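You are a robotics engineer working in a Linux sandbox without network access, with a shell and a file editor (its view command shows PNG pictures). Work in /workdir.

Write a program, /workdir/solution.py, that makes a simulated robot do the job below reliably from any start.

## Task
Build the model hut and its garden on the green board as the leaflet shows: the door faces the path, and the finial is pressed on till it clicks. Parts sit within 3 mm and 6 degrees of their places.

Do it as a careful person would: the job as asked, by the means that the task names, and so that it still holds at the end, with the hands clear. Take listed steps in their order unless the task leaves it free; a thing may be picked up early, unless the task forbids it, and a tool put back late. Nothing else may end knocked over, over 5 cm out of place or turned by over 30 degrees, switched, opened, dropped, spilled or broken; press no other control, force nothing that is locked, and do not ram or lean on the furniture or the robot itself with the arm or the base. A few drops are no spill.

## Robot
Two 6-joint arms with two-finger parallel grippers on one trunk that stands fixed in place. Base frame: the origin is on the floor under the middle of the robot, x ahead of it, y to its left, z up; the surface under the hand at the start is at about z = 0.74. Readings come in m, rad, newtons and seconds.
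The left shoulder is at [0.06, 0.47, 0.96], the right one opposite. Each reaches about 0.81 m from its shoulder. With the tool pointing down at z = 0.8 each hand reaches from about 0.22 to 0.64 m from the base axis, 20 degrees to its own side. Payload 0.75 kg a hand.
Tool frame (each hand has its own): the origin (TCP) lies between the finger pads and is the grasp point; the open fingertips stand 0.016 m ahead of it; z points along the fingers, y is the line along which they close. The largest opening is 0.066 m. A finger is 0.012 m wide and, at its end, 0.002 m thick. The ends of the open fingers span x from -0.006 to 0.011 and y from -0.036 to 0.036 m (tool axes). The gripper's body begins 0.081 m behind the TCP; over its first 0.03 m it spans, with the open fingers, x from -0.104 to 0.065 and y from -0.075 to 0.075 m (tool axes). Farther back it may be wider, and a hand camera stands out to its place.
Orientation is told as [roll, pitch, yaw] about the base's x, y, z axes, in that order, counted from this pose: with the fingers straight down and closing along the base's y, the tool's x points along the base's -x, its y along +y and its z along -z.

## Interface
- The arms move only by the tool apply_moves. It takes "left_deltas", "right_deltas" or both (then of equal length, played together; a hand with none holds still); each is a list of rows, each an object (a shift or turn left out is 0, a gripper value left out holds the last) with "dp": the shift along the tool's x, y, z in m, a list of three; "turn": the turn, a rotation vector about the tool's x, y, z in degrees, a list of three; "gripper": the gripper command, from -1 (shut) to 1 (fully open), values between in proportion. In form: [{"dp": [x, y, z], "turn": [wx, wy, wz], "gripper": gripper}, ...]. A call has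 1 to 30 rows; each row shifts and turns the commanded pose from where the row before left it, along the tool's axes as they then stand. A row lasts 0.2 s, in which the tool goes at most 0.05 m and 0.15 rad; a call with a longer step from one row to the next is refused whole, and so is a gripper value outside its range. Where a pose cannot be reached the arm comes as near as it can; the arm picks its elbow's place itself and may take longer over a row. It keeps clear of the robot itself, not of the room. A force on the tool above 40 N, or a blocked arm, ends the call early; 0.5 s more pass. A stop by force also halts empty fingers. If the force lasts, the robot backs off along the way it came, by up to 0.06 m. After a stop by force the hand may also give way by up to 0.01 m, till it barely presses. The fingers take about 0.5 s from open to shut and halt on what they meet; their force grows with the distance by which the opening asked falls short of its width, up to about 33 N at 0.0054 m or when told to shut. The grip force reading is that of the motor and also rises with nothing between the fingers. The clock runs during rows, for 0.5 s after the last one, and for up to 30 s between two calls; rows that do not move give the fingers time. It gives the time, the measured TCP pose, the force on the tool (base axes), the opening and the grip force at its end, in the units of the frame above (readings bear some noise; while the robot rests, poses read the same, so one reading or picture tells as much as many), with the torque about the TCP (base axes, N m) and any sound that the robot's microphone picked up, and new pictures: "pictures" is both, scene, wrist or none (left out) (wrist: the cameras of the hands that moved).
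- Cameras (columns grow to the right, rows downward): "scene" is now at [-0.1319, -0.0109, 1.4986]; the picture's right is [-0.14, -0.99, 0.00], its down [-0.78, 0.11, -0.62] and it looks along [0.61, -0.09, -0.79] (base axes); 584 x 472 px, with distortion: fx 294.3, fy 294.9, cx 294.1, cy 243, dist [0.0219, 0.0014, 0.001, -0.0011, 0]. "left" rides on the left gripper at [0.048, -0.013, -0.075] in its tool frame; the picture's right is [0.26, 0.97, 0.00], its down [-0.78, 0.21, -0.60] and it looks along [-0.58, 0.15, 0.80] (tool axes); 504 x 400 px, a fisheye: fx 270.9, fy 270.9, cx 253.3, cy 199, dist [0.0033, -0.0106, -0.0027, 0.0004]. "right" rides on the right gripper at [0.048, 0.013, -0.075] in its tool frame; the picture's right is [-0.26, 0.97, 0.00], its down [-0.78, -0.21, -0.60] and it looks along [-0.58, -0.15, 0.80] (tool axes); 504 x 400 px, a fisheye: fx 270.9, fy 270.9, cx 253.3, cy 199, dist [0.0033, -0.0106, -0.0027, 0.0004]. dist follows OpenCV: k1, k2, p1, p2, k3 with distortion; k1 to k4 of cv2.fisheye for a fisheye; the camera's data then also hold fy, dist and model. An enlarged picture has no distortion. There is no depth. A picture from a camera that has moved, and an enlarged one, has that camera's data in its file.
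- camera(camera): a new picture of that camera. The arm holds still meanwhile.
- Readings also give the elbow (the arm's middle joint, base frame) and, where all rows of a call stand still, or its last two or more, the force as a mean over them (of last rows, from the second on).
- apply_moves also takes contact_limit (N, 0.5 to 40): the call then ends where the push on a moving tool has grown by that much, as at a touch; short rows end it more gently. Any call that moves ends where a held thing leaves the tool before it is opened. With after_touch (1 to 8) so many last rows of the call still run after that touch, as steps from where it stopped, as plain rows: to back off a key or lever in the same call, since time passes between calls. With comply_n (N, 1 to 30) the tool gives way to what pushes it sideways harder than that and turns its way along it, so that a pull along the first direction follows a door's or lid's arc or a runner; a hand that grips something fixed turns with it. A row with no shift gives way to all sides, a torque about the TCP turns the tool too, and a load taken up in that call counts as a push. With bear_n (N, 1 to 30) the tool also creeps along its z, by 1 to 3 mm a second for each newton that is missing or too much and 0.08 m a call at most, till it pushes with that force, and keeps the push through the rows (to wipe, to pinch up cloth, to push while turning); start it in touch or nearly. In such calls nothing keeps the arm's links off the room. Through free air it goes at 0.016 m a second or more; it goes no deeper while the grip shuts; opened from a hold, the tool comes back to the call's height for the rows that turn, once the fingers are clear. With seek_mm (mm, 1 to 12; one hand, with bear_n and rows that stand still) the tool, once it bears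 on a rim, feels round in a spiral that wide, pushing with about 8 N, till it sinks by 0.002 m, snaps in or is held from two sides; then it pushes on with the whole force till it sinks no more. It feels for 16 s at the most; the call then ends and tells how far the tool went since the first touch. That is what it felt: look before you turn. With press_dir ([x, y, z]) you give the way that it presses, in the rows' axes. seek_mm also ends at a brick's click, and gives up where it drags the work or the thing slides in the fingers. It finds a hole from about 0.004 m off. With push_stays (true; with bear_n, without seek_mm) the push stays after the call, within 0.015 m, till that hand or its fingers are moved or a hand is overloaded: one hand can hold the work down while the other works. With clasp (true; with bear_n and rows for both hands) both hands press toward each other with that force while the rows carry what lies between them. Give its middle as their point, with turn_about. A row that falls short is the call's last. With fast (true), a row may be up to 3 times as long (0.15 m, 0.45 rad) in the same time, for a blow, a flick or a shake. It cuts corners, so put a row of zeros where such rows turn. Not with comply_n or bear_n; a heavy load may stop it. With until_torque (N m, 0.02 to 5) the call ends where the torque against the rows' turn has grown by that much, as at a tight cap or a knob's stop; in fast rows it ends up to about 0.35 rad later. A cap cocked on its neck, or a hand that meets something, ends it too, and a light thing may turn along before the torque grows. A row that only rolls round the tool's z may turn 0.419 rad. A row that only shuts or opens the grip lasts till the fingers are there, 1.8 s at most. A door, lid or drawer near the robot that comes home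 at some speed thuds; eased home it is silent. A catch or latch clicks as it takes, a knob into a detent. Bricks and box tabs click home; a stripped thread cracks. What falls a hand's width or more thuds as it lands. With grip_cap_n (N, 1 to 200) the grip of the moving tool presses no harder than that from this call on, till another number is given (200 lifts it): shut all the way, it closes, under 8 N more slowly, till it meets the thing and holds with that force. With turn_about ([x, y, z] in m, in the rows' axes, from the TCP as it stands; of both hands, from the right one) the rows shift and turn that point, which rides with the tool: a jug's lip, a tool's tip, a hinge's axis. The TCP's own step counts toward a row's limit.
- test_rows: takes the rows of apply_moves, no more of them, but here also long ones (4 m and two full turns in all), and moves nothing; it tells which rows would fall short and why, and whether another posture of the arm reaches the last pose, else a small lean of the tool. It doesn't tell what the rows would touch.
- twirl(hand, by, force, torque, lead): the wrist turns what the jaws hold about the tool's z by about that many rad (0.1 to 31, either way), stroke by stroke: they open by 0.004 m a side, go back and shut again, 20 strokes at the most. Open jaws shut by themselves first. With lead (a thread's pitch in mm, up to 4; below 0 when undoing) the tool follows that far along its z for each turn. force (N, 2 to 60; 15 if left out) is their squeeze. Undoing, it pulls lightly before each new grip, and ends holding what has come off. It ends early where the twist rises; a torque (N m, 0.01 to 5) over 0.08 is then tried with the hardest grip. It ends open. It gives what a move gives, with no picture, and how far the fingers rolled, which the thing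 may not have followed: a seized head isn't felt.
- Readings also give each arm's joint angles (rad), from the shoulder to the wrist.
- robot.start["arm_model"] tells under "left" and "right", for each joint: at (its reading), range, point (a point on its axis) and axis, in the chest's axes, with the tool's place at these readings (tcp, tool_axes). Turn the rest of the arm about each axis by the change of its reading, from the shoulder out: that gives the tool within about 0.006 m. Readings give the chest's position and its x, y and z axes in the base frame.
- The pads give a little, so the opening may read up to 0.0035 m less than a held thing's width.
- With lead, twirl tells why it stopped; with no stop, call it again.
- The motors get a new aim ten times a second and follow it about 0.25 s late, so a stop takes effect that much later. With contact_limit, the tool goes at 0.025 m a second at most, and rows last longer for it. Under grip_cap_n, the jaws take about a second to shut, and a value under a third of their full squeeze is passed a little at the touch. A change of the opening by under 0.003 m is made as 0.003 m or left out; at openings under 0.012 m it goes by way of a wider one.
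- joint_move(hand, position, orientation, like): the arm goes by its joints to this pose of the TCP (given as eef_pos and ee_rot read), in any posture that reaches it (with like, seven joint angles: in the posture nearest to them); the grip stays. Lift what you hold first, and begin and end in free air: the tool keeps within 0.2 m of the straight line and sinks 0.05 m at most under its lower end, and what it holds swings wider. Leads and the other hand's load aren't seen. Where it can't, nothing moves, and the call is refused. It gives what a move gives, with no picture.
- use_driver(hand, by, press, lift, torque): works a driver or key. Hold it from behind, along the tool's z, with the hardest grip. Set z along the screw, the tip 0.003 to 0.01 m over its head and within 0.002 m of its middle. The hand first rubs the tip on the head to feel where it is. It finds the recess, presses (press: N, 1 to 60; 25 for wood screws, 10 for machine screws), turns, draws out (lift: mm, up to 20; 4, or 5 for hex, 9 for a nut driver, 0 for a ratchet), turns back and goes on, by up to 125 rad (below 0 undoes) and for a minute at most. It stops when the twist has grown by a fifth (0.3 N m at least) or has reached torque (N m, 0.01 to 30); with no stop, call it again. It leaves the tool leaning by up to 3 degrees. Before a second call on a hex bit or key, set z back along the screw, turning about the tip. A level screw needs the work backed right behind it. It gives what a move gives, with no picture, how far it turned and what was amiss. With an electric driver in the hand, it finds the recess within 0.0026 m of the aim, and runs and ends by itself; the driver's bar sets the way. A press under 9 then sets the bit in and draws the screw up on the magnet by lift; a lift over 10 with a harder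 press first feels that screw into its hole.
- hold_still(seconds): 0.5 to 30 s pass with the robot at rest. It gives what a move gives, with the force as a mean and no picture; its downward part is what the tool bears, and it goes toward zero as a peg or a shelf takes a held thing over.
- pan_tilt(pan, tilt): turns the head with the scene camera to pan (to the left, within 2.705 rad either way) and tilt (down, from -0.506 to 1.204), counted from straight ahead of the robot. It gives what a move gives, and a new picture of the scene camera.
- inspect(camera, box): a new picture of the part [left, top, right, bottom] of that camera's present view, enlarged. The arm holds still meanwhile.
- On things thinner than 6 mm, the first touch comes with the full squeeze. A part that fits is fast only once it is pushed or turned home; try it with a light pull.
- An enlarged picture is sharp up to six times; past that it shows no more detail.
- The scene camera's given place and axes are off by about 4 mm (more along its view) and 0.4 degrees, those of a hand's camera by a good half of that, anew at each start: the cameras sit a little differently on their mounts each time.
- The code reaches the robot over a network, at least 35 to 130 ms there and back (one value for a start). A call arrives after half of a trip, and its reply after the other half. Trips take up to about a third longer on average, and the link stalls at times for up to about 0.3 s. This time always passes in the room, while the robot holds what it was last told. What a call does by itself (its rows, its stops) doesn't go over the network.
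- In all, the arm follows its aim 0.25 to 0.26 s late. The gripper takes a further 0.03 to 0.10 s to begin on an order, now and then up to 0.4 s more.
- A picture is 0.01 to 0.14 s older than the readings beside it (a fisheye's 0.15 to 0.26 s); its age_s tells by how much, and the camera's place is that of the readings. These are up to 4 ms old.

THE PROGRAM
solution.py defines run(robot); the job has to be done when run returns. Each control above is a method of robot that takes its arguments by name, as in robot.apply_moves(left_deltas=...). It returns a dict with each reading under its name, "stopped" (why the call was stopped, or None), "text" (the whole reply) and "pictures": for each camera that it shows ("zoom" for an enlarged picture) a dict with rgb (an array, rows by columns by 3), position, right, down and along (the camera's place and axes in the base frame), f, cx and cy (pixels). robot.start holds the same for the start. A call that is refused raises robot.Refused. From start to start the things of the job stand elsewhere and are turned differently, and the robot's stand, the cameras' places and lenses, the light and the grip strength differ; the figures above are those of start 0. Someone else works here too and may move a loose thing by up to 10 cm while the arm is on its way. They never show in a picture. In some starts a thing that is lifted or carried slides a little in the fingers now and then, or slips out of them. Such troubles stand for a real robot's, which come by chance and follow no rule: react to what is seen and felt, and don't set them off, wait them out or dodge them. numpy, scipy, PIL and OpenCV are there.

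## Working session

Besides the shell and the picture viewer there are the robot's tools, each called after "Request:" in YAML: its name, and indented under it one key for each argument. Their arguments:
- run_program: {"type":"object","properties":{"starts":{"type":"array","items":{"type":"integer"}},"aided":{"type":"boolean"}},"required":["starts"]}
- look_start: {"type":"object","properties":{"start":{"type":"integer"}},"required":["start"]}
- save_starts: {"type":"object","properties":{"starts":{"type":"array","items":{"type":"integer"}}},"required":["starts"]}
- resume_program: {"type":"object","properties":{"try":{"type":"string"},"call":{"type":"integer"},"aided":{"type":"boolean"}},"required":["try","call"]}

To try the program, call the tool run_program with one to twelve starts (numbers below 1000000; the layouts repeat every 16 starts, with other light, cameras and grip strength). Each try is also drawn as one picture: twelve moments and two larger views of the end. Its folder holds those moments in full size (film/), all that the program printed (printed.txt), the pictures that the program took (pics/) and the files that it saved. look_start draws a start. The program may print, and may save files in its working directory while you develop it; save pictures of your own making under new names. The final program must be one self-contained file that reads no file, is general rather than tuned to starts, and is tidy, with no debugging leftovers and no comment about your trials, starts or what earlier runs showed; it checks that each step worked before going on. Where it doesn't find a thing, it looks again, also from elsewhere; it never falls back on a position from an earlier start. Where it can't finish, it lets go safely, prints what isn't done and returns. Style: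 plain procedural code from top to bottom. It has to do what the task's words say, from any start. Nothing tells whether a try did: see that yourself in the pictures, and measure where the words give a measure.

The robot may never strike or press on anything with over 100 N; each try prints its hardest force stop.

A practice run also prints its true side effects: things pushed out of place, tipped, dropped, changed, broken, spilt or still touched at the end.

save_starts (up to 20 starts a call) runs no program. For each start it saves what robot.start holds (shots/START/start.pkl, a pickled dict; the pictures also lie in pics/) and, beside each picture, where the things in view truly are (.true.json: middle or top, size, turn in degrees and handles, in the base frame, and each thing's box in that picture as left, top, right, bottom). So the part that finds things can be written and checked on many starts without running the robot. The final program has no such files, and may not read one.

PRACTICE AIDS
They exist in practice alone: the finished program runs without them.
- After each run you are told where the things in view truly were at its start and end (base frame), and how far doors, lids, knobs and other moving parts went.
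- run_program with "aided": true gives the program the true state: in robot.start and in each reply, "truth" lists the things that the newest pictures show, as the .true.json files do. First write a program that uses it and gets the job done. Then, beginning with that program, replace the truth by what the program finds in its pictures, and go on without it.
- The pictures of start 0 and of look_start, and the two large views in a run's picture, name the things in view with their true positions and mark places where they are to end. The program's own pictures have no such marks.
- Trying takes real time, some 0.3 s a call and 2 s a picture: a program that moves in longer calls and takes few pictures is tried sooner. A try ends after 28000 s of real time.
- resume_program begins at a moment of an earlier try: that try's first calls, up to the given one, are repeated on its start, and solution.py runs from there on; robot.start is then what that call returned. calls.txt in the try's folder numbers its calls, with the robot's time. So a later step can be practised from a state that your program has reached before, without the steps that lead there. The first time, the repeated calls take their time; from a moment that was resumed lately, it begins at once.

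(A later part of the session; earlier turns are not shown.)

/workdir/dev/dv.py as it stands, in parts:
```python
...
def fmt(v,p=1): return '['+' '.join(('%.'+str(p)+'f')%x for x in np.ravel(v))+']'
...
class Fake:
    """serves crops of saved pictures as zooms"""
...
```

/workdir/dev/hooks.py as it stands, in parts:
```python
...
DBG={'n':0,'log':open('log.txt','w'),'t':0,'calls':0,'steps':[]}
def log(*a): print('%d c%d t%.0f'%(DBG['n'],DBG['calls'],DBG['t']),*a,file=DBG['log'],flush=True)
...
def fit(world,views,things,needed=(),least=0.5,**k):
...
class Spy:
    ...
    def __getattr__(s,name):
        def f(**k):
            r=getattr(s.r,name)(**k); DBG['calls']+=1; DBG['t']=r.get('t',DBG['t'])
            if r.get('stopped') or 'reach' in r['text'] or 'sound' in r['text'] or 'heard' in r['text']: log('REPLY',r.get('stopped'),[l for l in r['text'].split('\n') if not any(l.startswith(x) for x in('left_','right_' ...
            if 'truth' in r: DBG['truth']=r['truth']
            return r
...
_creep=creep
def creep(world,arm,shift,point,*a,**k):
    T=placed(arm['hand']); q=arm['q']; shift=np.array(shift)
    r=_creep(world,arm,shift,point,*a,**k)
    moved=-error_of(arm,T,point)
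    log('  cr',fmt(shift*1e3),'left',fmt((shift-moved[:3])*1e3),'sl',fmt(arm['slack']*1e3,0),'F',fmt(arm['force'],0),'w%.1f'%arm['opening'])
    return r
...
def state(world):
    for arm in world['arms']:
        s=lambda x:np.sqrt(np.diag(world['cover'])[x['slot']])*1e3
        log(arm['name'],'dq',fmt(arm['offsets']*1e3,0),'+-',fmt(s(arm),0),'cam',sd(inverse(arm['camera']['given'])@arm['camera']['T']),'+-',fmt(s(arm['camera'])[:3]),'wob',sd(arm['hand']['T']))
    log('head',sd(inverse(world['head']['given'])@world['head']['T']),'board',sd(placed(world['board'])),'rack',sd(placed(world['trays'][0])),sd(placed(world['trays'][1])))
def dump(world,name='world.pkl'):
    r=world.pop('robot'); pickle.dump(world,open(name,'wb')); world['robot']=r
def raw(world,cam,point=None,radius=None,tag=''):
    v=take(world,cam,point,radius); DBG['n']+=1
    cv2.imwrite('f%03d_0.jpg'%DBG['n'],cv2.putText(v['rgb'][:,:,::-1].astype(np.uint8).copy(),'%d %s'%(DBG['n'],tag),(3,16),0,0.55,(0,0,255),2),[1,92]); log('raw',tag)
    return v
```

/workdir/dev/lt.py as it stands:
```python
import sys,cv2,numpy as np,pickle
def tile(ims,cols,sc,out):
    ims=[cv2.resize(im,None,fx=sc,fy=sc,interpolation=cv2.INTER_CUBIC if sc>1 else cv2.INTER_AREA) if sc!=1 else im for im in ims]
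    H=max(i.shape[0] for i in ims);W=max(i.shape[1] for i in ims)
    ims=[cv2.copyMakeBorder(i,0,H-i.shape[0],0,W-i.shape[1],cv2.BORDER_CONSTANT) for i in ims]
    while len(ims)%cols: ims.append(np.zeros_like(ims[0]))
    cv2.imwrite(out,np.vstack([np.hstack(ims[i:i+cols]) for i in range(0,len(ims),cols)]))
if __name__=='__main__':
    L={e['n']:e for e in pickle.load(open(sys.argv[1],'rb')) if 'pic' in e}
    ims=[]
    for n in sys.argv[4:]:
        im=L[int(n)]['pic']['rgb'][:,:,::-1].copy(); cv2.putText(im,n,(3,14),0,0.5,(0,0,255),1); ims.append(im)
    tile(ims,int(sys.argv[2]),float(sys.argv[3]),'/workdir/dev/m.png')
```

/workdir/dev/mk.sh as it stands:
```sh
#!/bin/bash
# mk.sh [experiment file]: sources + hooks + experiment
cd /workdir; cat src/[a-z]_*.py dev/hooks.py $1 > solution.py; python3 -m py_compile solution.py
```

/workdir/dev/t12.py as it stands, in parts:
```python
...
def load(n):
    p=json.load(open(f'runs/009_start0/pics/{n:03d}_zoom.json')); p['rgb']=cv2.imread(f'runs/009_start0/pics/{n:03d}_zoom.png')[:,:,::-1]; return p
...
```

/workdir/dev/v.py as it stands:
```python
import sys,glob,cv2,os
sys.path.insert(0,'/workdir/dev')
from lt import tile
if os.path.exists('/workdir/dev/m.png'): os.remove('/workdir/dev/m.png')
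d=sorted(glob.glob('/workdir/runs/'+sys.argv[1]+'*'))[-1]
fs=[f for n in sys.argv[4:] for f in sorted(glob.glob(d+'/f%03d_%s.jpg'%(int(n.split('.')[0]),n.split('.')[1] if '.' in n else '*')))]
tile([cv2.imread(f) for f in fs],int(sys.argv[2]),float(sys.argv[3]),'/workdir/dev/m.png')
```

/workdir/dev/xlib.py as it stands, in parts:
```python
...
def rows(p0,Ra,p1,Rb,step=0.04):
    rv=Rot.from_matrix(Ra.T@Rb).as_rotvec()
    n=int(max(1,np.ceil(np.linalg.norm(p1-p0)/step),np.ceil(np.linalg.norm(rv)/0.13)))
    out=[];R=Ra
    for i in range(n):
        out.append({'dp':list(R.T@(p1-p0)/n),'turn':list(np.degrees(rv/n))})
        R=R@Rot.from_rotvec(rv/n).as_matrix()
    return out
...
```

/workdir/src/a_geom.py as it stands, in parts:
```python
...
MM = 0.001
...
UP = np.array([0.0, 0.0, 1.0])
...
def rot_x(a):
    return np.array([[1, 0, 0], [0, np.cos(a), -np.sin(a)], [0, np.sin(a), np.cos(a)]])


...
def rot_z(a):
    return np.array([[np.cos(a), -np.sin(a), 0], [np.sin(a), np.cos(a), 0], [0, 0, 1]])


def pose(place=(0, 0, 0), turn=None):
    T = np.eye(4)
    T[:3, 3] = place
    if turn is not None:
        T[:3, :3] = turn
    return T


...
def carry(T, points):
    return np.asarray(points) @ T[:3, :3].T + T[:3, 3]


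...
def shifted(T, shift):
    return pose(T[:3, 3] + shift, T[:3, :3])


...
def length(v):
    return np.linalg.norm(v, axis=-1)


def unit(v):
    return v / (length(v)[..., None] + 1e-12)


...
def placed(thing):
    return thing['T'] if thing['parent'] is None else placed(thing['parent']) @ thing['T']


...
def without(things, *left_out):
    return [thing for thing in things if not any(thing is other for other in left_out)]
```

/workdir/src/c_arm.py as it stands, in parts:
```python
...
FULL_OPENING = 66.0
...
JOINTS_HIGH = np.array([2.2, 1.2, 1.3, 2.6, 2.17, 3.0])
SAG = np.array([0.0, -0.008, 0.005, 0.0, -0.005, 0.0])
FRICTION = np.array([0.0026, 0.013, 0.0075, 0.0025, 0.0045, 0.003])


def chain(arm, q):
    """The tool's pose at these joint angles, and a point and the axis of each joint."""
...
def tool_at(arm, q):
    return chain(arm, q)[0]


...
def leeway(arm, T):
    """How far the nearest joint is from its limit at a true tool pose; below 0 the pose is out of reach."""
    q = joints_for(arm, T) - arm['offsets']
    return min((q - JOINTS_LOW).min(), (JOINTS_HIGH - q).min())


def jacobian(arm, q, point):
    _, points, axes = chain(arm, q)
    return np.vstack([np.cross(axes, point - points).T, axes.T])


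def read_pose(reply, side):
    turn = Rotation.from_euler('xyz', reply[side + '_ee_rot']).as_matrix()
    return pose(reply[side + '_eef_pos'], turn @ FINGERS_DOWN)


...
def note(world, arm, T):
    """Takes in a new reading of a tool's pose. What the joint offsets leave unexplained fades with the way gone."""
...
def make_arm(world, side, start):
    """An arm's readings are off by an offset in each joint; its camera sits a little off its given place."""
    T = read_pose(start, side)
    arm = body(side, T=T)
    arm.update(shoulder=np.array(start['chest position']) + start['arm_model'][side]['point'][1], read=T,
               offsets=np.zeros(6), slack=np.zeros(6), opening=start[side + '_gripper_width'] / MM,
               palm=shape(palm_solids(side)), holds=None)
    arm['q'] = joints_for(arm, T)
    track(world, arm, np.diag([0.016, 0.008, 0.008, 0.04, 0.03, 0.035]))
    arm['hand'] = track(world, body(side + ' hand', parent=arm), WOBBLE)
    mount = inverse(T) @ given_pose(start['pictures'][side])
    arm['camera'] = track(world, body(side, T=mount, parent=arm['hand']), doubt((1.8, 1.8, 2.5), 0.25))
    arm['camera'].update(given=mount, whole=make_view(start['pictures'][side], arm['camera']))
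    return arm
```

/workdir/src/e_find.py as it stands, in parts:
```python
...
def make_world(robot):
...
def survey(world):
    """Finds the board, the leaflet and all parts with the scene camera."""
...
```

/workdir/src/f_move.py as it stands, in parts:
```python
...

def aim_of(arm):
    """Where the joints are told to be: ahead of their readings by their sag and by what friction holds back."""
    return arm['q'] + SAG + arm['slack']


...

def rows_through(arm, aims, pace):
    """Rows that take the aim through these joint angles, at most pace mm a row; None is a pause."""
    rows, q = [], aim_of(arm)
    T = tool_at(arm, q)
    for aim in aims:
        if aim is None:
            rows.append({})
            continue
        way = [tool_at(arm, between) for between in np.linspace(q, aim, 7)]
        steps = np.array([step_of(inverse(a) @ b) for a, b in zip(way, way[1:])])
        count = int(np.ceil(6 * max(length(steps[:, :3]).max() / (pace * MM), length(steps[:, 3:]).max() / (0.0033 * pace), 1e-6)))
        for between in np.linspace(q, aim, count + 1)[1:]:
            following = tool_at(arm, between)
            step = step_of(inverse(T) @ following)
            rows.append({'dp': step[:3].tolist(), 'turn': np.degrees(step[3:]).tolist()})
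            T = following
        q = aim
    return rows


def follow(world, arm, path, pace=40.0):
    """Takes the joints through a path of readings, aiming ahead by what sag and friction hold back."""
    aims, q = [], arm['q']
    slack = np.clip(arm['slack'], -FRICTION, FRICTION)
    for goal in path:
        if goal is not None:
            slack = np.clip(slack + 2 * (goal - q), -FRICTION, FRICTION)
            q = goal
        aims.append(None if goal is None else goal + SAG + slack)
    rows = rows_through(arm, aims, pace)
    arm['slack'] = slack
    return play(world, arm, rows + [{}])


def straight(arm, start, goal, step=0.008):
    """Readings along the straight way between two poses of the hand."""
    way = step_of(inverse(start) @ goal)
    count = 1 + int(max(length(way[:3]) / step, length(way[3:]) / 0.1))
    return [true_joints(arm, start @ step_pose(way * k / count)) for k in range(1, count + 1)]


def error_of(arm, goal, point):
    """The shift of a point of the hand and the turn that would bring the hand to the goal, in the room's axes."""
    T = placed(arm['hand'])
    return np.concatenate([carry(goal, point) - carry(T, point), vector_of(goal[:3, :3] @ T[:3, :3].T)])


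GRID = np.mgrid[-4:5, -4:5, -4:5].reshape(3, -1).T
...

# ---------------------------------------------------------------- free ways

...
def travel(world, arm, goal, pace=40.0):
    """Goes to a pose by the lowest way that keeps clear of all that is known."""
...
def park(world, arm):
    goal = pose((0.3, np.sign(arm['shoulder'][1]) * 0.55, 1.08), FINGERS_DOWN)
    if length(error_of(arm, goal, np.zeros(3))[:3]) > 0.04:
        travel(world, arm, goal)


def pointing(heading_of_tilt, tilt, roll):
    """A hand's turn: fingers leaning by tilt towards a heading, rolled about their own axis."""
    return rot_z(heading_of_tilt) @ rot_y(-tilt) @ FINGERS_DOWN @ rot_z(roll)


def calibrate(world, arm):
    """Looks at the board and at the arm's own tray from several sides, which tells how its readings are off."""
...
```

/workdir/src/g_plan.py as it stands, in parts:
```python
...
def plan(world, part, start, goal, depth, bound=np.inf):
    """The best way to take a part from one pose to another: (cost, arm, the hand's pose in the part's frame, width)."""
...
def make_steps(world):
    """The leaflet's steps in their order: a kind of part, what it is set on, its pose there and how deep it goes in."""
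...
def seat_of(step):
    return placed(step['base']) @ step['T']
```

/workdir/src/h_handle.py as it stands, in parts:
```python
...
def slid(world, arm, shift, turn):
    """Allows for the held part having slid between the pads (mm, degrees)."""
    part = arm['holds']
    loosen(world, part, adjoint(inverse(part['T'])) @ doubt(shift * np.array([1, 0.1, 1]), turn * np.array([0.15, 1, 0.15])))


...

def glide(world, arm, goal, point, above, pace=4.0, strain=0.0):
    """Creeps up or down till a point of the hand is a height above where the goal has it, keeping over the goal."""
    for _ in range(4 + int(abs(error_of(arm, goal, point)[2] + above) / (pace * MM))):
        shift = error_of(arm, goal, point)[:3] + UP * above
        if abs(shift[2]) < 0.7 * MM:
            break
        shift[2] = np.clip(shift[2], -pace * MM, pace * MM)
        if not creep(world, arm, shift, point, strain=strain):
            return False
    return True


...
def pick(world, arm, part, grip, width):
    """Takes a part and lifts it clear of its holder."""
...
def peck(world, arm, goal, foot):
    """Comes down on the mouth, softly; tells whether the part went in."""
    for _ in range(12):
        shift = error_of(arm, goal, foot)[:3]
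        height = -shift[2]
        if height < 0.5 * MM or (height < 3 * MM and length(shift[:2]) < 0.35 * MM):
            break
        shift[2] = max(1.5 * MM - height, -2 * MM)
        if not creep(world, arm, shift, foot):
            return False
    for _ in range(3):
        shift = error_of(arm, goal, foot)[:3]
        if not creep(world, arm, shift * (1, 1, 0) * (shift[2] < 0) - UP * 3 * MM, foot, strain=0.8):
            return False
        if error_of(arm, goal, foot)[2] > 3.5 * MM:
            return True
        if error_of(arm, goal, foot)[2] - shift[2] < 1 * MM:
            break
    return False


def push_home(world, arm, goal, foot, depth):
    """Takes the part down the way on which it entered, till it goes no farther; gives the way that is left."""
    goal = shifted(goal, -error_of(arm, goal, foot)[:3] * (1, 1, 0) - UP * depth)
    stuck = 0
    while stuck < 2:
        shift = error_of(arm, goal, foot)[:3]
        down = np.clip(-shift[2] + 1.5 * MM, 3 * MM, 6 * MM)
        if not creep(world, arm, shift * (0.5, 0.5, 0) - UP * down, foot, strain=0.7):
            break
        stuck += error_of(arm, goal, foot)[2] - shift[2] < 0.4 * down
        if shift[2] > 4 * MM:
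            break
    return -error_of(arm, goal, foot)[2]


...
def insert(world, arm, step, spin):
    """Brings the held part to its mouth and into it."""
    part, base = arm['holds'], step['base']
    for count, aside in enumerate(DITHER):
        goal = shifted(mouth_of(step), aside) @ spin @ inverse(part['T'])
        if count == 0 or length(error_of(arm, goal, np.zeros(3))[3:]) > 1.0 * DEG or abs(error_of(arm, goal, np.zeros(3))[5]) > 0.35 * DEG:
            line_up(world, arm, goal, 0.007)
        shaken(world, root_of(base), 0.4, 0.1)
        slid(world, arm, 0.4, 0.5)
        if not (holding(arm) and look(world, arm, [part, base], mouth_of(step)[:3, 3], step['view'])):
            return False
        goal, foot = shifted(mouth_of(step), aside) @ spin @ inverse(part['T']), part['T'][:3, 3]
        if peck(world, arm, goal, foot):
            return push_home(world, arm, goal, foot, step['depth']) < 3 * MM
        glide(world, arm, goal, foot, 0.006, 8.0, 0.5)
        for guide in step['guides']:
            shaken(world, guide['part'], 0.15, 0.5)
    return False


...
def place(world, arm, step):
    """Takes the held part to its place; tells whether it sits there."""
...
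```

View /workdir/dev/m.png

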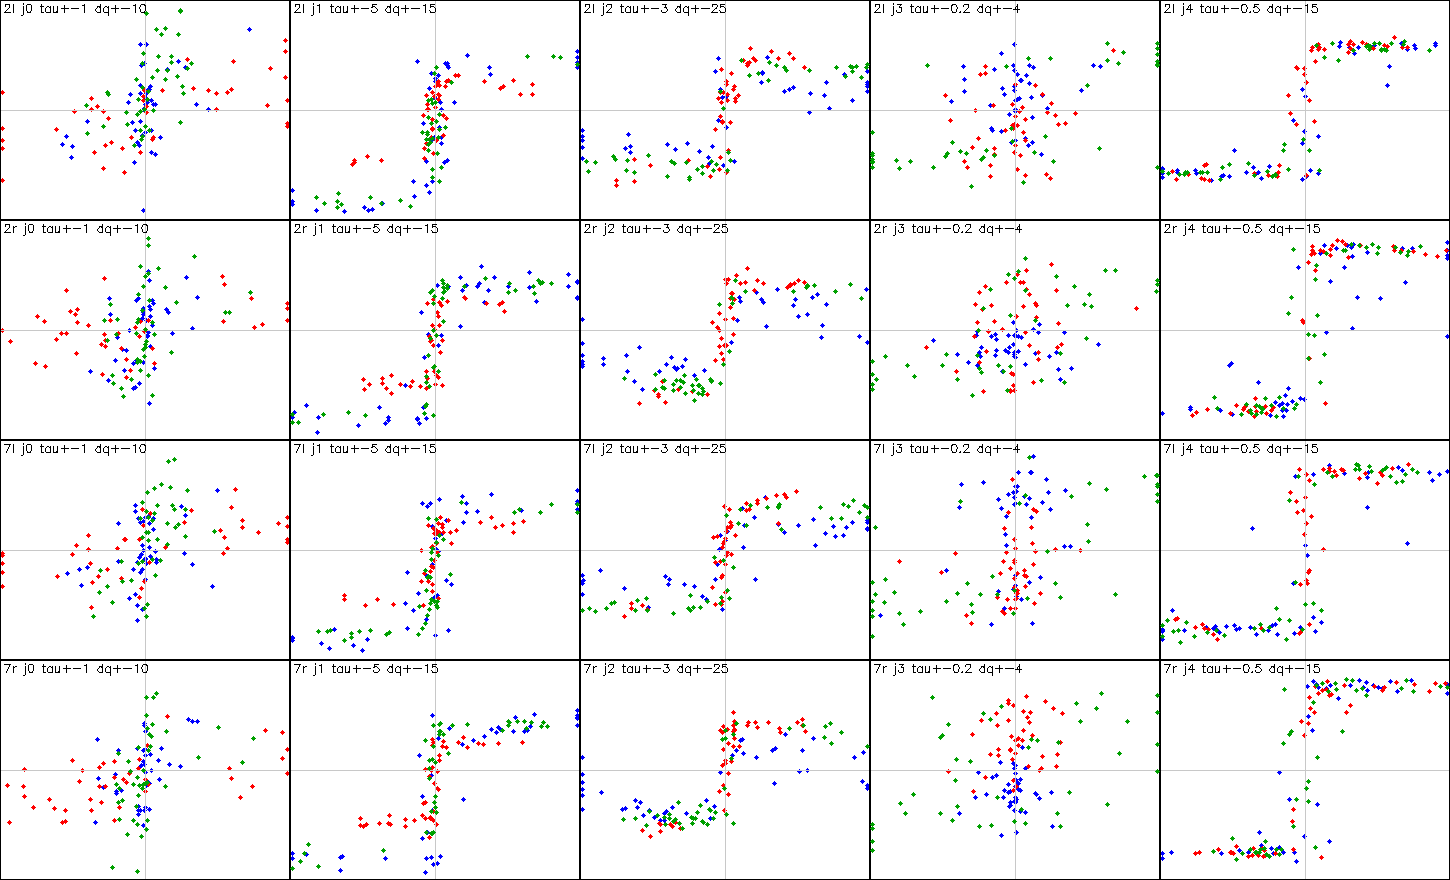

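```bash
cd /workdir; cat > dev/a8.py <<'E'
exec(open('/workdir/dev/dv.py').read())
from scipy.optimize import least_squares
D=[]
for st in (2,7):
    w=make_world(Fake(pickle.load(open(f'/workdir/shots/{st}/start.pkl','rb')),[]))
    out=pickle.load(open(f'/workdir/runs/015_start{st}/out.pkl','rb'))
    for arm in w['arms']:
        for k in range(3):
            o=[x for x in out if x[0]==arm['name'] and x[1]==k]
            for a,b in zip(o,o[1:]):
                T,P,_=chain(arm,a[4]); J=jacobian(arm,a[4],P[3]); mid=(T[:3,3]+P[3])/2; out_=rot_z(a[4][0])[:,0]
                D.append((k,-J.T@a[5],-np.linalg.solve(J,a[5]),b[3]-a[3],b[4]-a[4],(mid-P[1])@out_,(mid-P[2])@out_,jacobian(arm,a[4],T[:3,3]+T[:3,2]*0.04)[:3]))
k,t0,t1,da,dq,r1,r2,Jp=[np.array(x) for x in zip(*D)]
def model(p):
    lam=p[0]; K=p[1:7]; tau=t0+lam*1e-3*t1
    one=np.ones(len(k))
    f=np.c_[p[7]*one,p[8]*r1,p[9]*r2,p[10]*one,p[11]*one,p[12]*one]*1e-3; c=np.c_[0*one,p[13]*r1,p[14]*r2,0*one,0*one,0*one]*1e-3
    s=np.clip(tau*K*1e-3-c,-f,f); pull=s+da
    return (pull-np.clip(pull,-f,f))
p0=np.array([3,5,5.5,5.5,12,12,12,2.6,30,27,2.5,4.5,3,-9,-2.])
res=lambda p:np.r_[(np.einsum('nij,nj->ni',Jp,model(p)-dq)*1e3).ravel(),((model(p)-dq)*1e3*0.15).ravel()]
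r=least_squares(res,p0,loss='soft_l1',f_scale=0.5); print(fmt(r.x,1))
e=np.einsum('nij,nj->ni',Jp,model(r.x)-dq)*1e3; e0=np.einsum('nij,nj->ni',Jp,da-dq)*1e3
for i in range(3): print(i,'err',fmt(e[k==i].std(0),2),'naive',fmt(e0[k==i].std(0),2),'joints',fmt((model(r.x)-dq)[k==i].std(0)*1e3),'max',fmt(np.abs(e[k==i]).max(0)))
for lag in (1,2): print('autocorr',[round(np.corrcoef(((model(r.x)-dq))[lag:,j],((model(r.x)-dq))[:-lag,j])[0,1],2) for j in range(6)])
i0=0
for i in range(i0,i0+24): print(fmt(da[i,:5]*1e3),fmt(dq[i,:5]*1e3),fmt((t0+r.x[0]*1e-3*t1)[i+1,:5]*r.x[1:6]))
E
python3 dev/a8.py
```

```text
[2.8 1.4 5.3 6.2 -50.9 9.7 -18.2 0.8 28.3 24.0 0.2 3.4 -0.2 -9.0 -4.0]
0 err [0.61 0.61 1.04] naive [0.86 0.72 2.81] joints [1.2 2.5 5.0 0.8 2.9 1.7] max [2.1 1.7 5.0]
1 err [0.51 0.53 0.47] naive [0.73 0.69 1.19] joints [1.6 1.3 1.7 0.9 1.8 2.1] max [1.4 1.8 1.9]
2 err [0.62 0.61 0.79] naive [0.82 0.89 2.53] joints [1.2 1.4 2.8 2.4 2.3 3.1] max [2.2 1.7 2.3]
autocorr [np.float64(0.02), np.float64(-0.15), np.float64(-0.21), np.float64(-0.17), np.float64(-0.24), np.float64(-0.08)]
autocorr [np.float64(0.07), np.float64(0.04), np.float64(-0.03), np.float64(-0.02), np.float64(-0.04), np.float64(0.0)]
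[0.0 1.4 -7.5 -0.0 6.1] [-1.0 1.3 -8.5 2.4 7.1] [0.2 12.8 -10.8 -4.0 5.9]
[0.0 1.5 -7.6 -0.0 6.1] [-0.0 5.7 -16.2 -0.0 10.6] [0.6 12.0 -11.4 -6.0 5.8]
[0.0 1.5 -7.7 -0.0 6.2] [0.5 0.0 -2.9 -1.4 4.6] [0.1 9.3 -12.2 -1.7 5.9]
[0.0 1.6 -7.8 -0.0 6.2] [-0.3 -1.9 -6.4 0.9 5.6] [-0.2 13.4 -9.7 -0.1 5.8]
[-0.4 -6.5 8.9 0.0 -2.4] [0.1 0.4 -0.4 -0.0 0.0] [0.9 8.6 1.2 -3.6 1.2]
[-0.4 -6.5 8.8 0.0 -2.3] [0.0 0.0 0.3 0.0 -0.3] [-0.0 2.7 2.5 -0.9 0.8]
[-0.4 -6.4 8.6 0.0 -2.2] [0.2 0.7 6.4 0.5 0.5] [0.1 -8.0 9.6 -3.9 -5.2]
[-0.4 -6.3 8.5 0.0 -2.2] [-0.3 1.3 6.2 0.1 1.4] [0.2 -13.8 8.5 -1.1 -5.6]
[-0.4 -6.3 8.4 0.0 -2.1] [0.1 -2.2 17.5 0.1 -8.6] [0.2 -22.9 9.7 -1.0 -6.6]
[0.3 4.8 -4.6 -0.0 -0.1] [0.0 -0.3 -1.2 -0.0 1.4] [0.2 -18.2 0.6 -2.2 -2.8]
[0.3 4.8 -4.7 -0.0 -0.1] [0.6 -0.8 1.6 -1.4 -1.2] [0.1 -18.5 -8.1 -2.8 -0.6]
[0.3 4.8 -4.8 -0.0 -0.1] [-0.1 -0.1 -2.1 -0.0 -0.1] [-1.3 -6.3 -6.7 -1.8 -0.4]
[0.3 4.9 -4.8 -0.0 -0.0] [-0.6 -0.4 -0.3 1.8 -0.3] [-0.3 -6.9 -10.6 -1.8 -2.1]
[0.3 4.9 -4.9 -0.0 0.0] [-0.7 0.7 -4.4 0.5 0.2] [-0.7 0.8 -8.7 -1.2 -1.6]
[-4.6 16.1 -26.2 0.4 10.1] [0.7 5.7 -26.9 -1.8 5.1] [-0.6 10.4 -12.6 -0.8 5.8]
[-4.5 16.7 -27.5 0.4 10.8] [-5.7 16.8 -28.0 0.4 11.3] [-0.5 13.3 -9.5 -2.4 6.1]
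[-4.5 17.4 -29.0 0.4 11.6] [-4.0 20.5 -34.9 -0.0 13.5] [-0.1 12.5 -11.5 -4.1 6.8]
[-4.4 18.3 -30.7 0.3 12.5] [-5.0 19.4 -30.2 -0.6 13.5] [-0.6 16.3 -8.9 -3.8 6.9]
[-4.4 19.2 -32.7 0.3 13.5] [-5.4 17.3 -28.2 2.2 10.0] [-0.3 15.2 -10.6 -4.1 7.6]
[-0.6 -9.0 18.8 0.1 -9.8] [-0.2 0.5 -0.7 0.2 0.2] [-0.3 1.1 5.1 -2.8 -4.3]
[-0.6 -8.7 18.1 0.1 -9.5] [0.4 -1.2 20.6 -1.4 -13.2] [-0.3 -5.0 10.0 -4.1 -5.8]
[-0.6 -8.4 17.6 0.1 -9.2] [-0.1 1.0 11.1 0.4 -4.5] [0.0 -14.7 8.3 -4.2 -6.8]
[-0.6 -8.1 17.0 0.1 -8.9] [-0.4 -2.3 17.2 -0.4 -11.3] [-0.5 -19.5 7.7 -5.3 -6.6]
[-0.6 -7.9 16.6 0.1 -8.7] [0.4 -0.6 11.8 0.3 -3.6] [-0.6 -22.5 10.1 -3.3 -7.1]
```

```bash
cd /workdir; python3 - <<'E'
p='/workdir/src/c_arm.py'; s=open(p).read()
s=s.replace('''SAG = np.array([0.0, -0.008, 0.005, 0.0, -0.005, 0.0])
FRICTION = np.array([0.0026, 0.013, 0.0075, 0.0025, 0.0045, 0.003])
''','''GIVE = np.array([5.5, 5.3, 6.2, 12.0, 12.0, 12.0]) * 1e-3  # rad that a joint yields for each N m
''')
s=s.replace('''def read_pose(reply, side):''','''def friction_of(arm, q):
    """For each joint: how far its aim leads it on average, and by how much more or less it must to move it."""
    T, points, _ = chain(arm, q)
    upper, fore = np.maximum(((T[:3, 3] + points[3]) / 2 - points[1:3]) @ rot_z(q[0])[:, 0], 0.15)
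    return np.array([0, -9 * upper, -4 * fore, 0, 0, 0]) * 1e-3, np.array([1.6, 28 * upper, 24 * fore, 1.2, 4.0, 1.0]) * 1e-3


def lead_of(arm, force, moment):
    """How far each joint's aim leads it, as the motors' torques tell; they are reported as a damped wrench."""
    effect = jacobian(arm, arm['q'], chain(arm, arm['q'])[1][3])
    wrench = np.concatenate([force, moment])
    return -GIVE * (effect.T @ wrench + np.clip(0.0028 * np.linalg.solve(effect, wrench) * (1, 1, 1, 0, 0, 0), -1.5, 1.5))


def read_pose(reply, side):''')
s=s.replace("offsets=np.zeros(6), slack=np.zeros(6), opening","offsets=np.zeros(6), lead=np.zeros(6), opening")
open(p,'w').write(s)
p='/workdir/src/f_move.py'; s=open(p).read()
a=s.index("def aim_of(arm):"); b=s.index("def rows_through")
s=s[:a]+'''def take_in(world, arm, reply):
    side = arm['name']
    note(world, arm, read_pose(reply, side))
    arm['opening'] = reply[side + '_gripper_width'] / MM
    arm['force'] = np.array(reply.get(side + '_mean force', reply[side + '_force']))
    arm['lead'] = lead_of(arm, arm['force'], reply[side + '_moment'])
    world['reply'] = reply


def play(world, arm, rows, **options):
    """Runs rows and lets the arm come to rest; tells whether the rows ran to their end."""
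    for first in range(0, len(rows), 26):
        rest = [{}] * (4 if first + 26 >= len(rows) else 0)
        reply = world['robot'].apply_moves(**{arm['name'] + '_deltas': rows[first:first + 26] + rest}, **options)
        take_in(world, arm, reply)
        if reply['stopped']:
            return False
    return True


'''+s[b:]
s=s.replace("rows, q = [], aim_of(arm)","rows, q = [], arm['q'] + arm['lead']")
a=s.index("    aims, q = [], arm['q']"); b=s.index("def straight")
s=s[:a]+'''    aims, q = [], arm['q']
    slack = arm['lead'] - friction_of(arm, q)[0]
    for goal in path:
        if goal is not None:
            sag, friction = friction_of(arm, goal)
            slack, q = np.clip(np.clip(slack, -friction, friction) + 2 * (goal - q), -friction, friction), goal
        aims.append(None if goal is None else goal + sag + slack)
    return play(world, arm, rows_through(arm, aims, pace))


'''+s[b:]
a=s.index("def creep("); b=s.index("# ---------------------------------------------------------------- free ways")
s=s[:a]+'''def creep(world, arm, shift, point, care=(0.2, 0.2, 0.7)):
    """Shifts a point of the hand by a little. The step is the one that is likeliest to do it, given how far each joint
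    is from overcoming its friction. A push that is pent up counts toward the shift, so repeated steps press no harder."""
    effect = jacobian(arm, arm['q'] + arm['offsets'], carry(placed(arm['hand']), point))
    rates = np.linalg.inv(effect)[:, :3]
    sag, friction = friction_of(arm, arm['q'])
    slack, best = arm['lead'] - sag, shift
    edge = np.clip(slack, -friction, friction)
    slack = edge + np.sign(slack) * np.maximum(np.abs(slack) - 1.15 * friction - 0.0005, 0)
    for size in (4.0, 1.3, 0.4, 0.12):
        steps = best + GRID * size * MM
        cost = 0.1 * (length(steps - shift) / MM) ** 2
        for scale in (0.8, 1.0, 1.2):
            pull = steps @ rates.T + slack + (scale - 1) * edge
            moved = (pull - np.clip(pull, -scale * friction, scale * friction)) @ effect[:3].T
            cost += (((moved - shift) / (np.array(care) * MM)) ** 2).sum(1)
        best = steps[cost.argmin()]
    count = 1 + int(length(best) / (10 * MM))
    return play(world, arm, [{'dp': (tool_at(arm, arm['q'] + arm['lead'])[:3, :3].T @ best / count).tolist()}] * count)


def set_grip(world, arm, opening, **options):
    return play(world, arm, [{'gripper': float(np.clip(opening / (FULL_OPENING / 2) - 1, -1, 1))}], **options)


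'''+s[b:]
open(p,'w').write(s)
p='/workdir/src/h_handle.py'; s=open(p).read()
s=s.replace("pace=4.0, strain=0.0):","pace=4.0):").replace(", strain=strain","").replace(", strain=0.8","").replace(", strain=0.7","").replace("0.006, 8.0, 0.5)","0.006, 8.0)")
s=s.replace("        stuck += error_of(arm, goal, foot)[2] - shift[2] < 0.4 * down\n","        stuck = (stuck + 1) * (error_of(arm, goal, foot)[2] - shift[2] < 1 * MM)\n")
s=s.replace("down = np.clip(-shift[2] + 1.5 * MM, 3 * MM, 6 * MM)","down = np.clip(-shift[2] + 1.5 * MM, 3 * MM, 6 * MM) + stuck * 2 * MM")
s=s.replace("    while stuck < 2:","    while stuck < (2 if error_of(arm, goal, foot)[2] > -2 * MM else 4):")
open(p,'w').write(s)
p='/workdir/dev/hooks.py'; s=open(p).read()
s=s.replace("T=placed(arm['hand']); q=arm['q']; shift=np.array(shift)","T=placed(arm['hand']); q=arm['q']; shift=np.array(shift); lead=arm['lead']")
s=s.replace("'sl',fmt(arm['slack']*1e3,0),'F',fmt(arm['force'],0),'w%.1f'%arm['opening'])","'sl',fmt((arm['lead']-friction_of(arm,q)[0])/friction_of(arm,q)[1]),'F',fmt(arm['force'],0),'w%.1f'%arm['opening'])\n    DBG['steps'].append((arm['name'],arm['holds'] and arm['holds']['name'],q,lead,arm['q'],arm['lead'],shift,moved,DBG['rows']))")
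s=s.replace("r=getattr(s.r,name)(**k); DBG['calls']+=1;","r=getattr(s.r,name)(**k); DBG['rows']=k; DBG['calls']+=1;")
open(p,'w').write(s)
E
grep -n "aim_of\|slack'\]\|FRICTION\|SAG" src/*.py dev/hooks.py; cat > dev/e10.py <<'E'
def run(robot):
    world=make_world(Spy(robot))
    for arm in world['arms']: park(world,arm)
    survey(world); log([t['name'] for t in world['things'] if not t['found']]); state(world)
    for arm in world['arms'][::-1]:
        calibrate(world,arm); state(world)
        if arm['name']=='right': park(world,arm)
    steps=make_steps(world); free=list(world['parts'])
    try:
      for k,step in enumerate(steps[:8]):
        part=[p for p in free if p['name']==step['name']][0]; free=without(free,part)
        cost,arm,grip,width=plan(world,part,placed(part),seat_of(step),step['depth'])
        if not (pick(world,arm,part,grip,width) and place(world,arm,step)): print('failed',k); break
        world['steps']=steps; dump(world,'w%d.pkl'%k); log('DUMP',k)
    except Exception: print(traceback.format_exc())
    pickle.dump(DBG['steps'],open('steps.pkl','wb'))
E
dev/mk.sh dev/e10.py
```

```text
(no output)
```

Request:
run_program:
  starts: [2,5]

```text
start 2: the program ran to its end; ended at 759 s after 492 calls; force stops 0; side effects: none; picture: runs/016_start2/film.png
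truly, at the start (base frame, m): green garden board middle [0.43, 0.054, 0.75], turned -85.0 degrees; grooved corner post middle [0.52, 0.445, 0.784], turned -90.0 degrees; grooved corner post middle [0.52, 0.385, 0.784], turned -90.0 degrees; grooved corner post middle [0.52, 0.325, 0.784], turned -90.0 degrees; grooved corner post middle [0.52, 0.265, 0.784], turned -90.0 degrees; plain wall panel middle [0.455, 0.3, 0.779], turned -90.0 degrees; window wall panel middle [0.39, 0.41, 0.779], turned -90.0 degrees; window wall panel middle [0.455, 0.41, 0.779], turned -90.0 degrees; door wall panel middle [0.39, 0.3, 0.779], turned -90.0 degrees; large roof tier middle [0.508, -0.203, 0.765], turned -94.0 degrees; medium roof tier middle [0.343, -0.188, 0.761], turned -94.0 degrees; small roof tier middle [0.302, -0.322, 0.763], turned -94.0 degrees; tree trunk middle [0.544, -0.346, 0.791], turned -94.0 degrees; wide tree crown middle [0.411, -0.339, 0.756], turned -94.0 degrees; small tree crown middle [0.487, -0.342, 0.758], turned -94.0 degrees; rain barrel middle [0.27, 0.41, 0.765], turned -90.0 degrees
truly, at the end (base frame, m): green garden board middle [0.43, 0.054, 0.75], turned -85.0 degrees; grooved corner post middle [0.416, 0.127, 0.79], turned -175.0 degrees; grooved corner post middle [0.492, 0.132, 0.79], turned -85.0 degrees; grooved corner post middle [0.422, 0.05, 0.79], turned -86.0 degrees; grooved corner post middle [0.498, 0.056, 0.79], turned 95.0 degrees; plain wall panel middle [0.495, 0.093, 0.795], turned 95.0 degrees; window wall panel middle [0.453, 0.13, 0.795], turned -175.0 degrees; window wall panel middle [0.461, 0.053, 0.795], turned 5.0 degrees; door wall panel middle [0.42, 0.087, 0.795], turned -85.0 degrees; large roof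 tier middle [0.508, -0.203, 0.765], turned -94.0 degrees; medium roof tier middle [0.343, -0.188, 0.761], turned -94.0 degrees; small roof tier middle [0.302, -0.322, 0.763], turned -94.0 degrees; tree trunk middle [0.544, -0.346, 0.791], turned -94.0 degrees; wide tree crown middle [0.411, -0.339, 0.756], turned -94.0 degrees; small tree crown middle [0.487, -0.342, 0.758], turned -94.0 degrees; rain barrel middle [0.268, 0.411, 0.765], turned -90.0 degrees

start 5: the program ran to its end; ended at 787 s after 492 calls; force stops 0; side effects: none; picture: runs/016_start5/film.png
truly, at the start (base frame, m): green garden board middle [0.44, 0.065, 0.75], turned -180.0 degrees; grooved corner post middle [0.52, 0.445, 0.784], turned -90.0 degrees; grooved corner post middle [0.52, 0.385, 0.784], turned -90.0 degrees; grooved corner post middle [0.52, 0.325, 0.784], turned -90.0 degrees; grooved corner post middle [0.52, 0.265, 0.784], turned -90.0 degrees; plain wall panel middle [0.455, 0.3, 0.779], turned -90.0 degrees; window wall panel middle [0.39, 0.41, 0.779], turned -90.0 degrees; window wall panel middle [0.455, 0.41, 0.779], turned -90.0 degrees; door wall panel middle [0.39, 0.3, 0.779], turned -90.0 degrees; large roof tier middle [0.51, -0.216, 0.765], turned -98.0 degrees; medium roof tier middle [0.347, -0.188, 0.761], turned -98.0 degrees; small roof tier middle [0.295, -0.317, 0.763], turned -98.0 degrees; tree trunk middle [0.534, -0.361, 0.791], turned -98.0 degrees; wide tree crown middle [0.402, -0.343, 0.756], turned -98.0 degrees; small tree crown middle [0.478, -0.353, 0.758], turned -98.0 degrees; rain barrel middle [0.27, 0.41, 0.765], turned -90.0 degrees
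truly, at the end (base frame, m): green garden board middle [0.44, 0.065, 0.75], turned -180.0 degrees; grooved corner post middle [0.514, 0.073, 0.79], turned -90.0 degrees; grooved corner post middle [0.514, -0.003, 0.79], turned -89.0 degrees; grooved corner post middle [0.438, 0.073, 0.79], turned -90.0 degrees; grooved corner post middle [0.438, -0.004, 0.79], turned 90.0 degrees; plain wall panel middle [0.476, -0.004, 0.795], turned 0.0 degrees; window wall panel middle [0.514, 0.035, 0.795], turned 90.0 degrees; window wall panel middle [0.438, 0.035, 0.795], turned -90.0 degrees; door wall panel middle [0.475, 0.072, 0.795], turned -180.0 degrees; large roof tier middle [0.51, -0.216, 0.765], turned -98.0 degrees; medium roof tier middle [0.347, -0.188, 0.761], turned -98.0 degrees; small roof tier middle [0.295, -0.317, 0.763], turned -98.0 degrees; tree trunk middle [0.534, -0.361, 0.791], turned -98.0 degrees; wide tree crown middle [0.402, -0.343, 0.756], turned -98.0 degrees; small tree crown middle [0.478, -0.353, 0.758], turned -98.0 degrees; rain barrel middle [0.271, 0.41, 0.765], turned -90.0 degrees
```

```bash
cd /workdir; cat > dev/s.py <<'E'
import sys,glob,re
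for d in sorted(glob.glob('/workdir/runs/'+sys.argv[1]+'*')):
    print(d.split('/')[-1]); cur=''; low=1
    for l in open(d+'/log.txt'):
        w=l.split(); t=' '.join(w[3:])
        if t.startswith('> pick'):
            if cur: print(cur,'low %.2f'%low)
            cur='%s %s %s:'%(w[0],w[1],t[7:].replace('left','L').replace('right','R').replace(' tilt ','/')); low=1
        elif t.startswith('< pick'): cur+=' '+w[6] if w[5]=='True' else ' PICKFAIL '+w[6]
        elif t.startswith('< peck'): cur+=' +' if w[5]=='True' else ' -'
        elif t.startswith('< push_home'): cur+=' home %.1f'%(float(w[5])*1e3)
        elif t.startswith('< place'): cur+=' '+' '.join(w[5:])
        elif t.startswith('fit') and cur:
            if 'False' in t: cur+=' F'+w[0]
            else: low=min([low]+[float(x) for x in re.findall(r' (\d\.\d\d)/',t)])
        elif t.startswith('REPLY') or t.startswith('!'): cur+=' {'+t[:int(sys.argv[2]) if len(sys.argv)>2 else 110]+'}'
    print(cur,'low %.2f'%low)
E
python3 dev/s.py 016; python3 - <<'E'
import pickle,numpy as np
np.set_printoptions(precision=2,suppress=True)
for st in (2,5):
    S=pickle.load(open(f'/workdir/runs/016_start{st}/steps.pkl','rb'))
    e=np.array([(s[6]-s[7][:3])*1e3 for s in S]); print(len(e),e.std(0),np.percentile(np.abs(e),[50,90,99],axis=0))
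E
```

```text
016_start2
20 c49 L post/-18: w19.3 + home 0.0 True [-0.0 0.2 -0.3][-0.2 -0.0 -0.2] low 0.90
26 c95 L post/6: w19.1 - + home 0.1 True [0.1 0.3 -0.2][-0.3 0.1 0.2] low 0.74
33 c152 L post/6: w19.1 - + home -0.1 True [0.1 0.2 -0.1][-0.2 0.0 -0.1] low 0.74
40 c206 L post/-12: w19.3 + home -0.5 True [0.2 0.2 -0.0][-0.2 0.1 0.5] low 0.84
46 c253 L door wall/-12: w5.0 + home 0.8 True [0.3 0.6 -0.0][-0.4 0.2 -0.0] low 0.75
52 c307 L window wall/-6: w5.0 - + home 0.6 True [0.2 -0.4 0.3][0.3 0.1 0.1] low 0.77
59 c372 L window wall/-12: w5.0 + home 0.9 True [0.1 -0.2 0.2][0.1 0.0 0.2] low 0.81
65 c435 L plain wall/-6: w5.0 + home 0.3 True [-0.0 -0.3 -0.1][-0.1 -0.0 0.6] low 0.80
016_start5
20 c49 L post/-12: w19.2 + home 0.4 True [-0.1 -0.0 -0.4][-0.1 -0.1 0.1] low 0.84
26 c91 L post/-30: w19.0 + home 0.3 True [-0.2 0.0 0.1][-0.1 -0.0 0.3] low 0.90
32 c135 L post/6: w18.7 - + home 0.5 True [-0.1 -0.0 -0.3][-0.0 -0.0 0.1] low 0.78
39 c196 L post/-12: w19.2 - + home 0.3 True [-0.2 0.1 -0.3][-0.2 -0.1 0.4] low 0.90
46 c256 L door wall/-6: w4.8 + home 0.9 True [-0.1 0.2 0.1][-0.4 -0.1 -0.0] low 0.73
52 c315 L window wall/-12: w4.8 - + home 0.4 True [0.6 0.5 0.5][-0.2 0.5 0.2] low 0.85
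59 c376 L window wall/-24: w4.8 + home 0.8 True [-0.0 -0.1 0.1][0.0 -0.0 0.4] low 0.82
65 c438 L plain wall/-30: w4.8 + home -0.0 True [0.0 -0.2 0.1][0.1 -0.0 -0.1] low 0.78
211 [0.8  0.65 1.55] [[0.51 0.41 0.7 ]
 [1.4  1.16 2.7 ]
 [2.32 1.78 5.07]]
211 [0.78 0.71 1.64] [[0.47 0.48 0.89]
 [1.22 1.14 2.93]
 [1.9  2.3  5.02]]
```

```bash
cd /workdir; cat >> dev/hooks.py <<'E'
def resume(robot,path):
    world=pickle.load(open(path,'rb')); world['robot']=Spy(robot); return world
E
cat > dev/e12.py <<'E'
def show(world,arm,part):
    other=without(world['arms'],arm)[0]; s=np.sign(arm['shoulder'][1])
    T=placed(arm['hand']); travel(world,arm,shifted(T,UP*(0.98-T[2,3])))
    best=max([pose((0.36,0.06*s,1.0),pointing(-s*np.pi/2*0.9,1.3,r))@pose(turn=part['T'][:3,:3].T@rot_x(np.pi)).T for r in (0,np.pi)],key=lambda T:leeway(arm,T))
    best=max([pose((0.36,0.06*s,1.0),pointing(-s*np.pi/2*0.9,1.3,r)) for r in (0,np.pi)],key=lambda T:leeway(arm,T))
    travel(world,arm,best); P=placed(part); c=P[:3,3]
    for ang in (0.1,0.7):
        d=rot_z(s*ang)@(-P[:3,2]); d[2]=0.25; d=unit(d)
        G=pose(c+d*0.13+UP*0.0,pointing(np.arctan2(-d[1],-d[0]),np.arccos(d[2]),0))
        log('lee',leeway(other,G)); travel(world,other,G)
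        v=raw(world,other['camera'],c,part['reach']*1.05,part['name'])
        slid(world,arm,1,1); fit(world,[v],[part]); DBG.setdefault('under',[]).append((part['name'],placed(part),placed(v['camera']),{k:v[k] for k in ('rgb','focal','centre','lens','dist','size')}))
    park(world,other); pickle.dump(DBG['under'],open('under.pkl','wb'))
    travel(world,arm,shifted(T,UP*(0.98-T[2,3])))
def run(robot):
    world=resume(robot,'/workdir/runs/016_start2/w7.pkl'); steps=world['steps']
    free=without(world['parts'],*[s['part'] for s in steps])
    park(world,world['arms'][0])
    try:
      for k,step in enumerate(steps):
        if k<8: continue
        part=[p for p in free if p['name']==step['name']][0]; free=without(free,part)
        cost,arm,grip,width=plan(world,part,placed(part),seat_of(step),step['depth'])
        park(world,without(world['arms'],arm)[0])
        if not pick(world,arm,part,grip,width): print('pick failed',k); break
        if k in (8,9,10,11,14): show(world,arm,part)
        world['steps']=steps; dump(world,'h%d.pkl'%k); log('DUMP held',k)
        if not place(world,arm,step): print('failed',k); break
        dump(world,'w%d.pkl'%k); log('DUMP',k)
    except Exception: print(traceback.format_exc())
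    pickle.dump(DBG['steps'],open('steps.pkl','wb'))
E
dev/mk.sh dev/e12.py; tail -2 runs/016_start2/calls.txt
```

```text
491 759.0 s inspect
492 759.1 s inspect
```

Request:
resume_program:
  try: "016_start2"
  call: 492

```text
start 2: the program ran to its end; ended at 1917 s after 771 calls; force stops 0; side effects: none; picture: runs/017_start2/film.png
truly, at the start (base frame, m): green garden board middle [0.43, 0.054, 0.75], turned -85.0 degrees; grooved corner post middle [0.52, 0.445, 0.784], turned -90.0 degrees; grooved corner post middle [0.52, 0.385, 0.784], turned -90.0 degrees; grooved corner post middle [0.52, 0.325, 0.784], turned -90.0 degrees; grooved corner post middle [0.52, 0.265, 0.784], turned -90.0 degrees; plain wall panel middle [0.455, 0.3, 0.779], turned -90.0 degrees; window wall panel middle [0.39, 0.41, 0.779], turned -90.0 degrees; window wall panel middle [0.455, 0.41, 0.779], turned -90.0 degrees; door wall panel middle [0.39, 0.3, 0.779], turned -90.0 degrees; large roof tier middle [0.508, -0.203, 0.765], turned -94.0 degrees; medium roof tier middle [0.343, -0.188, 0.761], turned -94.0 degrees; small roof tier middle [0.302, -0.322, 0.763], turned -94.0 degrees; tree trunk middle [0.544, -0.346, 0.791], turned -94.0 degrees; wide tree crown middle [0.411, -0.339, 0.756], turned -94.0 degrees; small tree crown middle [0.487, -0.342, 0.758], turned -94.0 degrees; rain barrel middle [0.27, 0.41, 0.765], turned -90.0 degrees
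truly, at the end (base frame, m): green garden board middle [0.43, 0.054, 0.75], turned -85.0 degrees; grooved corner post middle [0.416, 0.127, 0.79], turned -175.0 degrees; grooved corner post middle [0.423, 0.05, 0.79], turned -85.0 degrees; grooved corner post middle [0.498, 0.056, 0.79], turned 95.0 degrees; window wall panel middle [0.461, 0.053, 0.795], turned 5.0 degrees; door wall panel middle [0.42, 0.088, 0.795], turned -85.0 degrees; large roof tier middle [0.459, 0.093, 0.843], turned -175.0 degrees; medium roof tier middle [0.459, 0.093, 0.867], turned 169.0 degrees; small roof tier middle [0.46, 0.093, 0.889], turned -174.0 degrees; tree trunk middle [0.489, -0.031, 0.797], turned -100.0 degrees; wide tree crown middle [0.489, -0.031, 0.817], turned -176.0 degrees; small tree crown middle [0.489, -0.03, 0.843], turned 154.0 degrees; rain barrel middle [0.414, -0.014, 0.771], turned 64.0 degrees; picket fence middle [0.343, 0.139, 0.771], turned -85.0 degrees; picket fence middle [0.353, 0.022, 0.771], turned 95.0 degrees; picket fence middle [0.358, -0.044, 0.771], turned -85.0 degrees
```

```bash
cd /workdir; python3 dev/s.py 017; grep raw runs/017_start2/log.txt | cut -c1-50 | tr '\n' ';'; python3 dev/v.py 017 4 0.75 $(grep raw runs/017_start2/log.txt | cut -d' ' -f1)
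```

```text
017_start2
0 c1 R large roof/-30: w27.2 {REPLY None ['left hand out of reach, approached as far as the arm can: row 6 (row 6: the arm is stretched; sho} + home -0.2 True [0.0 0.8 0.2][-0.5 -0.2 0.1] low 0.81
10 c54 R medium roof/-36: w26.8 + home -0.3 True [-0.3 0.0 0.2][0.1 -0.1 0.0] low 0.77
20 c110 R small roof/-36: w12.4 - + home -0.4 True [-0.4 0.0 1.5][0.2 0.1 -0.0] low 0.74
31 c179 L finial/-12: w22.9 - + home -1.6 True [0.4 0.3 -0.4][0.0 0.1 0.0] low 0.52
42 c253 R trunk/-30: w14.8 - - - - - - - - - + home 1.7 True [-0.2 0.1 2.2][0.0 -0.3 0.0] low 0.84
57 c430 R wide crown/-12: w53.3 + home 0.2 True [-0.1 0.3 0.2][-0.2 -0.1 0.0] low 0.77
63 c487 R small crown/-12: w39.1 + home 0.9 True [-0.2 -0.3 0.4][0.1 -0.0 -0.0] low 0.67
73 c545 L fence/-24: w5.0 - + home 0.2 True [0.2 0.3 0.0][-0.3 0.1 -0.1] low 0.80
80 c609 L fence/-12: w50.9 + home 0.4 True [0.4 0.3 0.2][-0.2 0.0 -0.1] low 0.87
86 c662 L fence/-12: w5.0 + home 0.7 True [0.2 0.3 0.6][-0.3 0.1 -0.1] low 0.90
92 c719 L barrel/-24: w24.7 + home 0.0 True [0.4 0.3 0.4][-0.2 0.2 0.0] low 0.83
4 c30 t810 raw large roof;6 c32 t813 raw large roof;14 c83 t895 raw medium roof;16 c85 t898 raw medium roof;24 c136 t980 raw small roof;26 c138 t982 raw small roof;35 c206 t1095 raw finial;37 c208 t1098 raw finial;67 c518 t1541 raw small crown;69 c520 t1544 raw small crown;
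```

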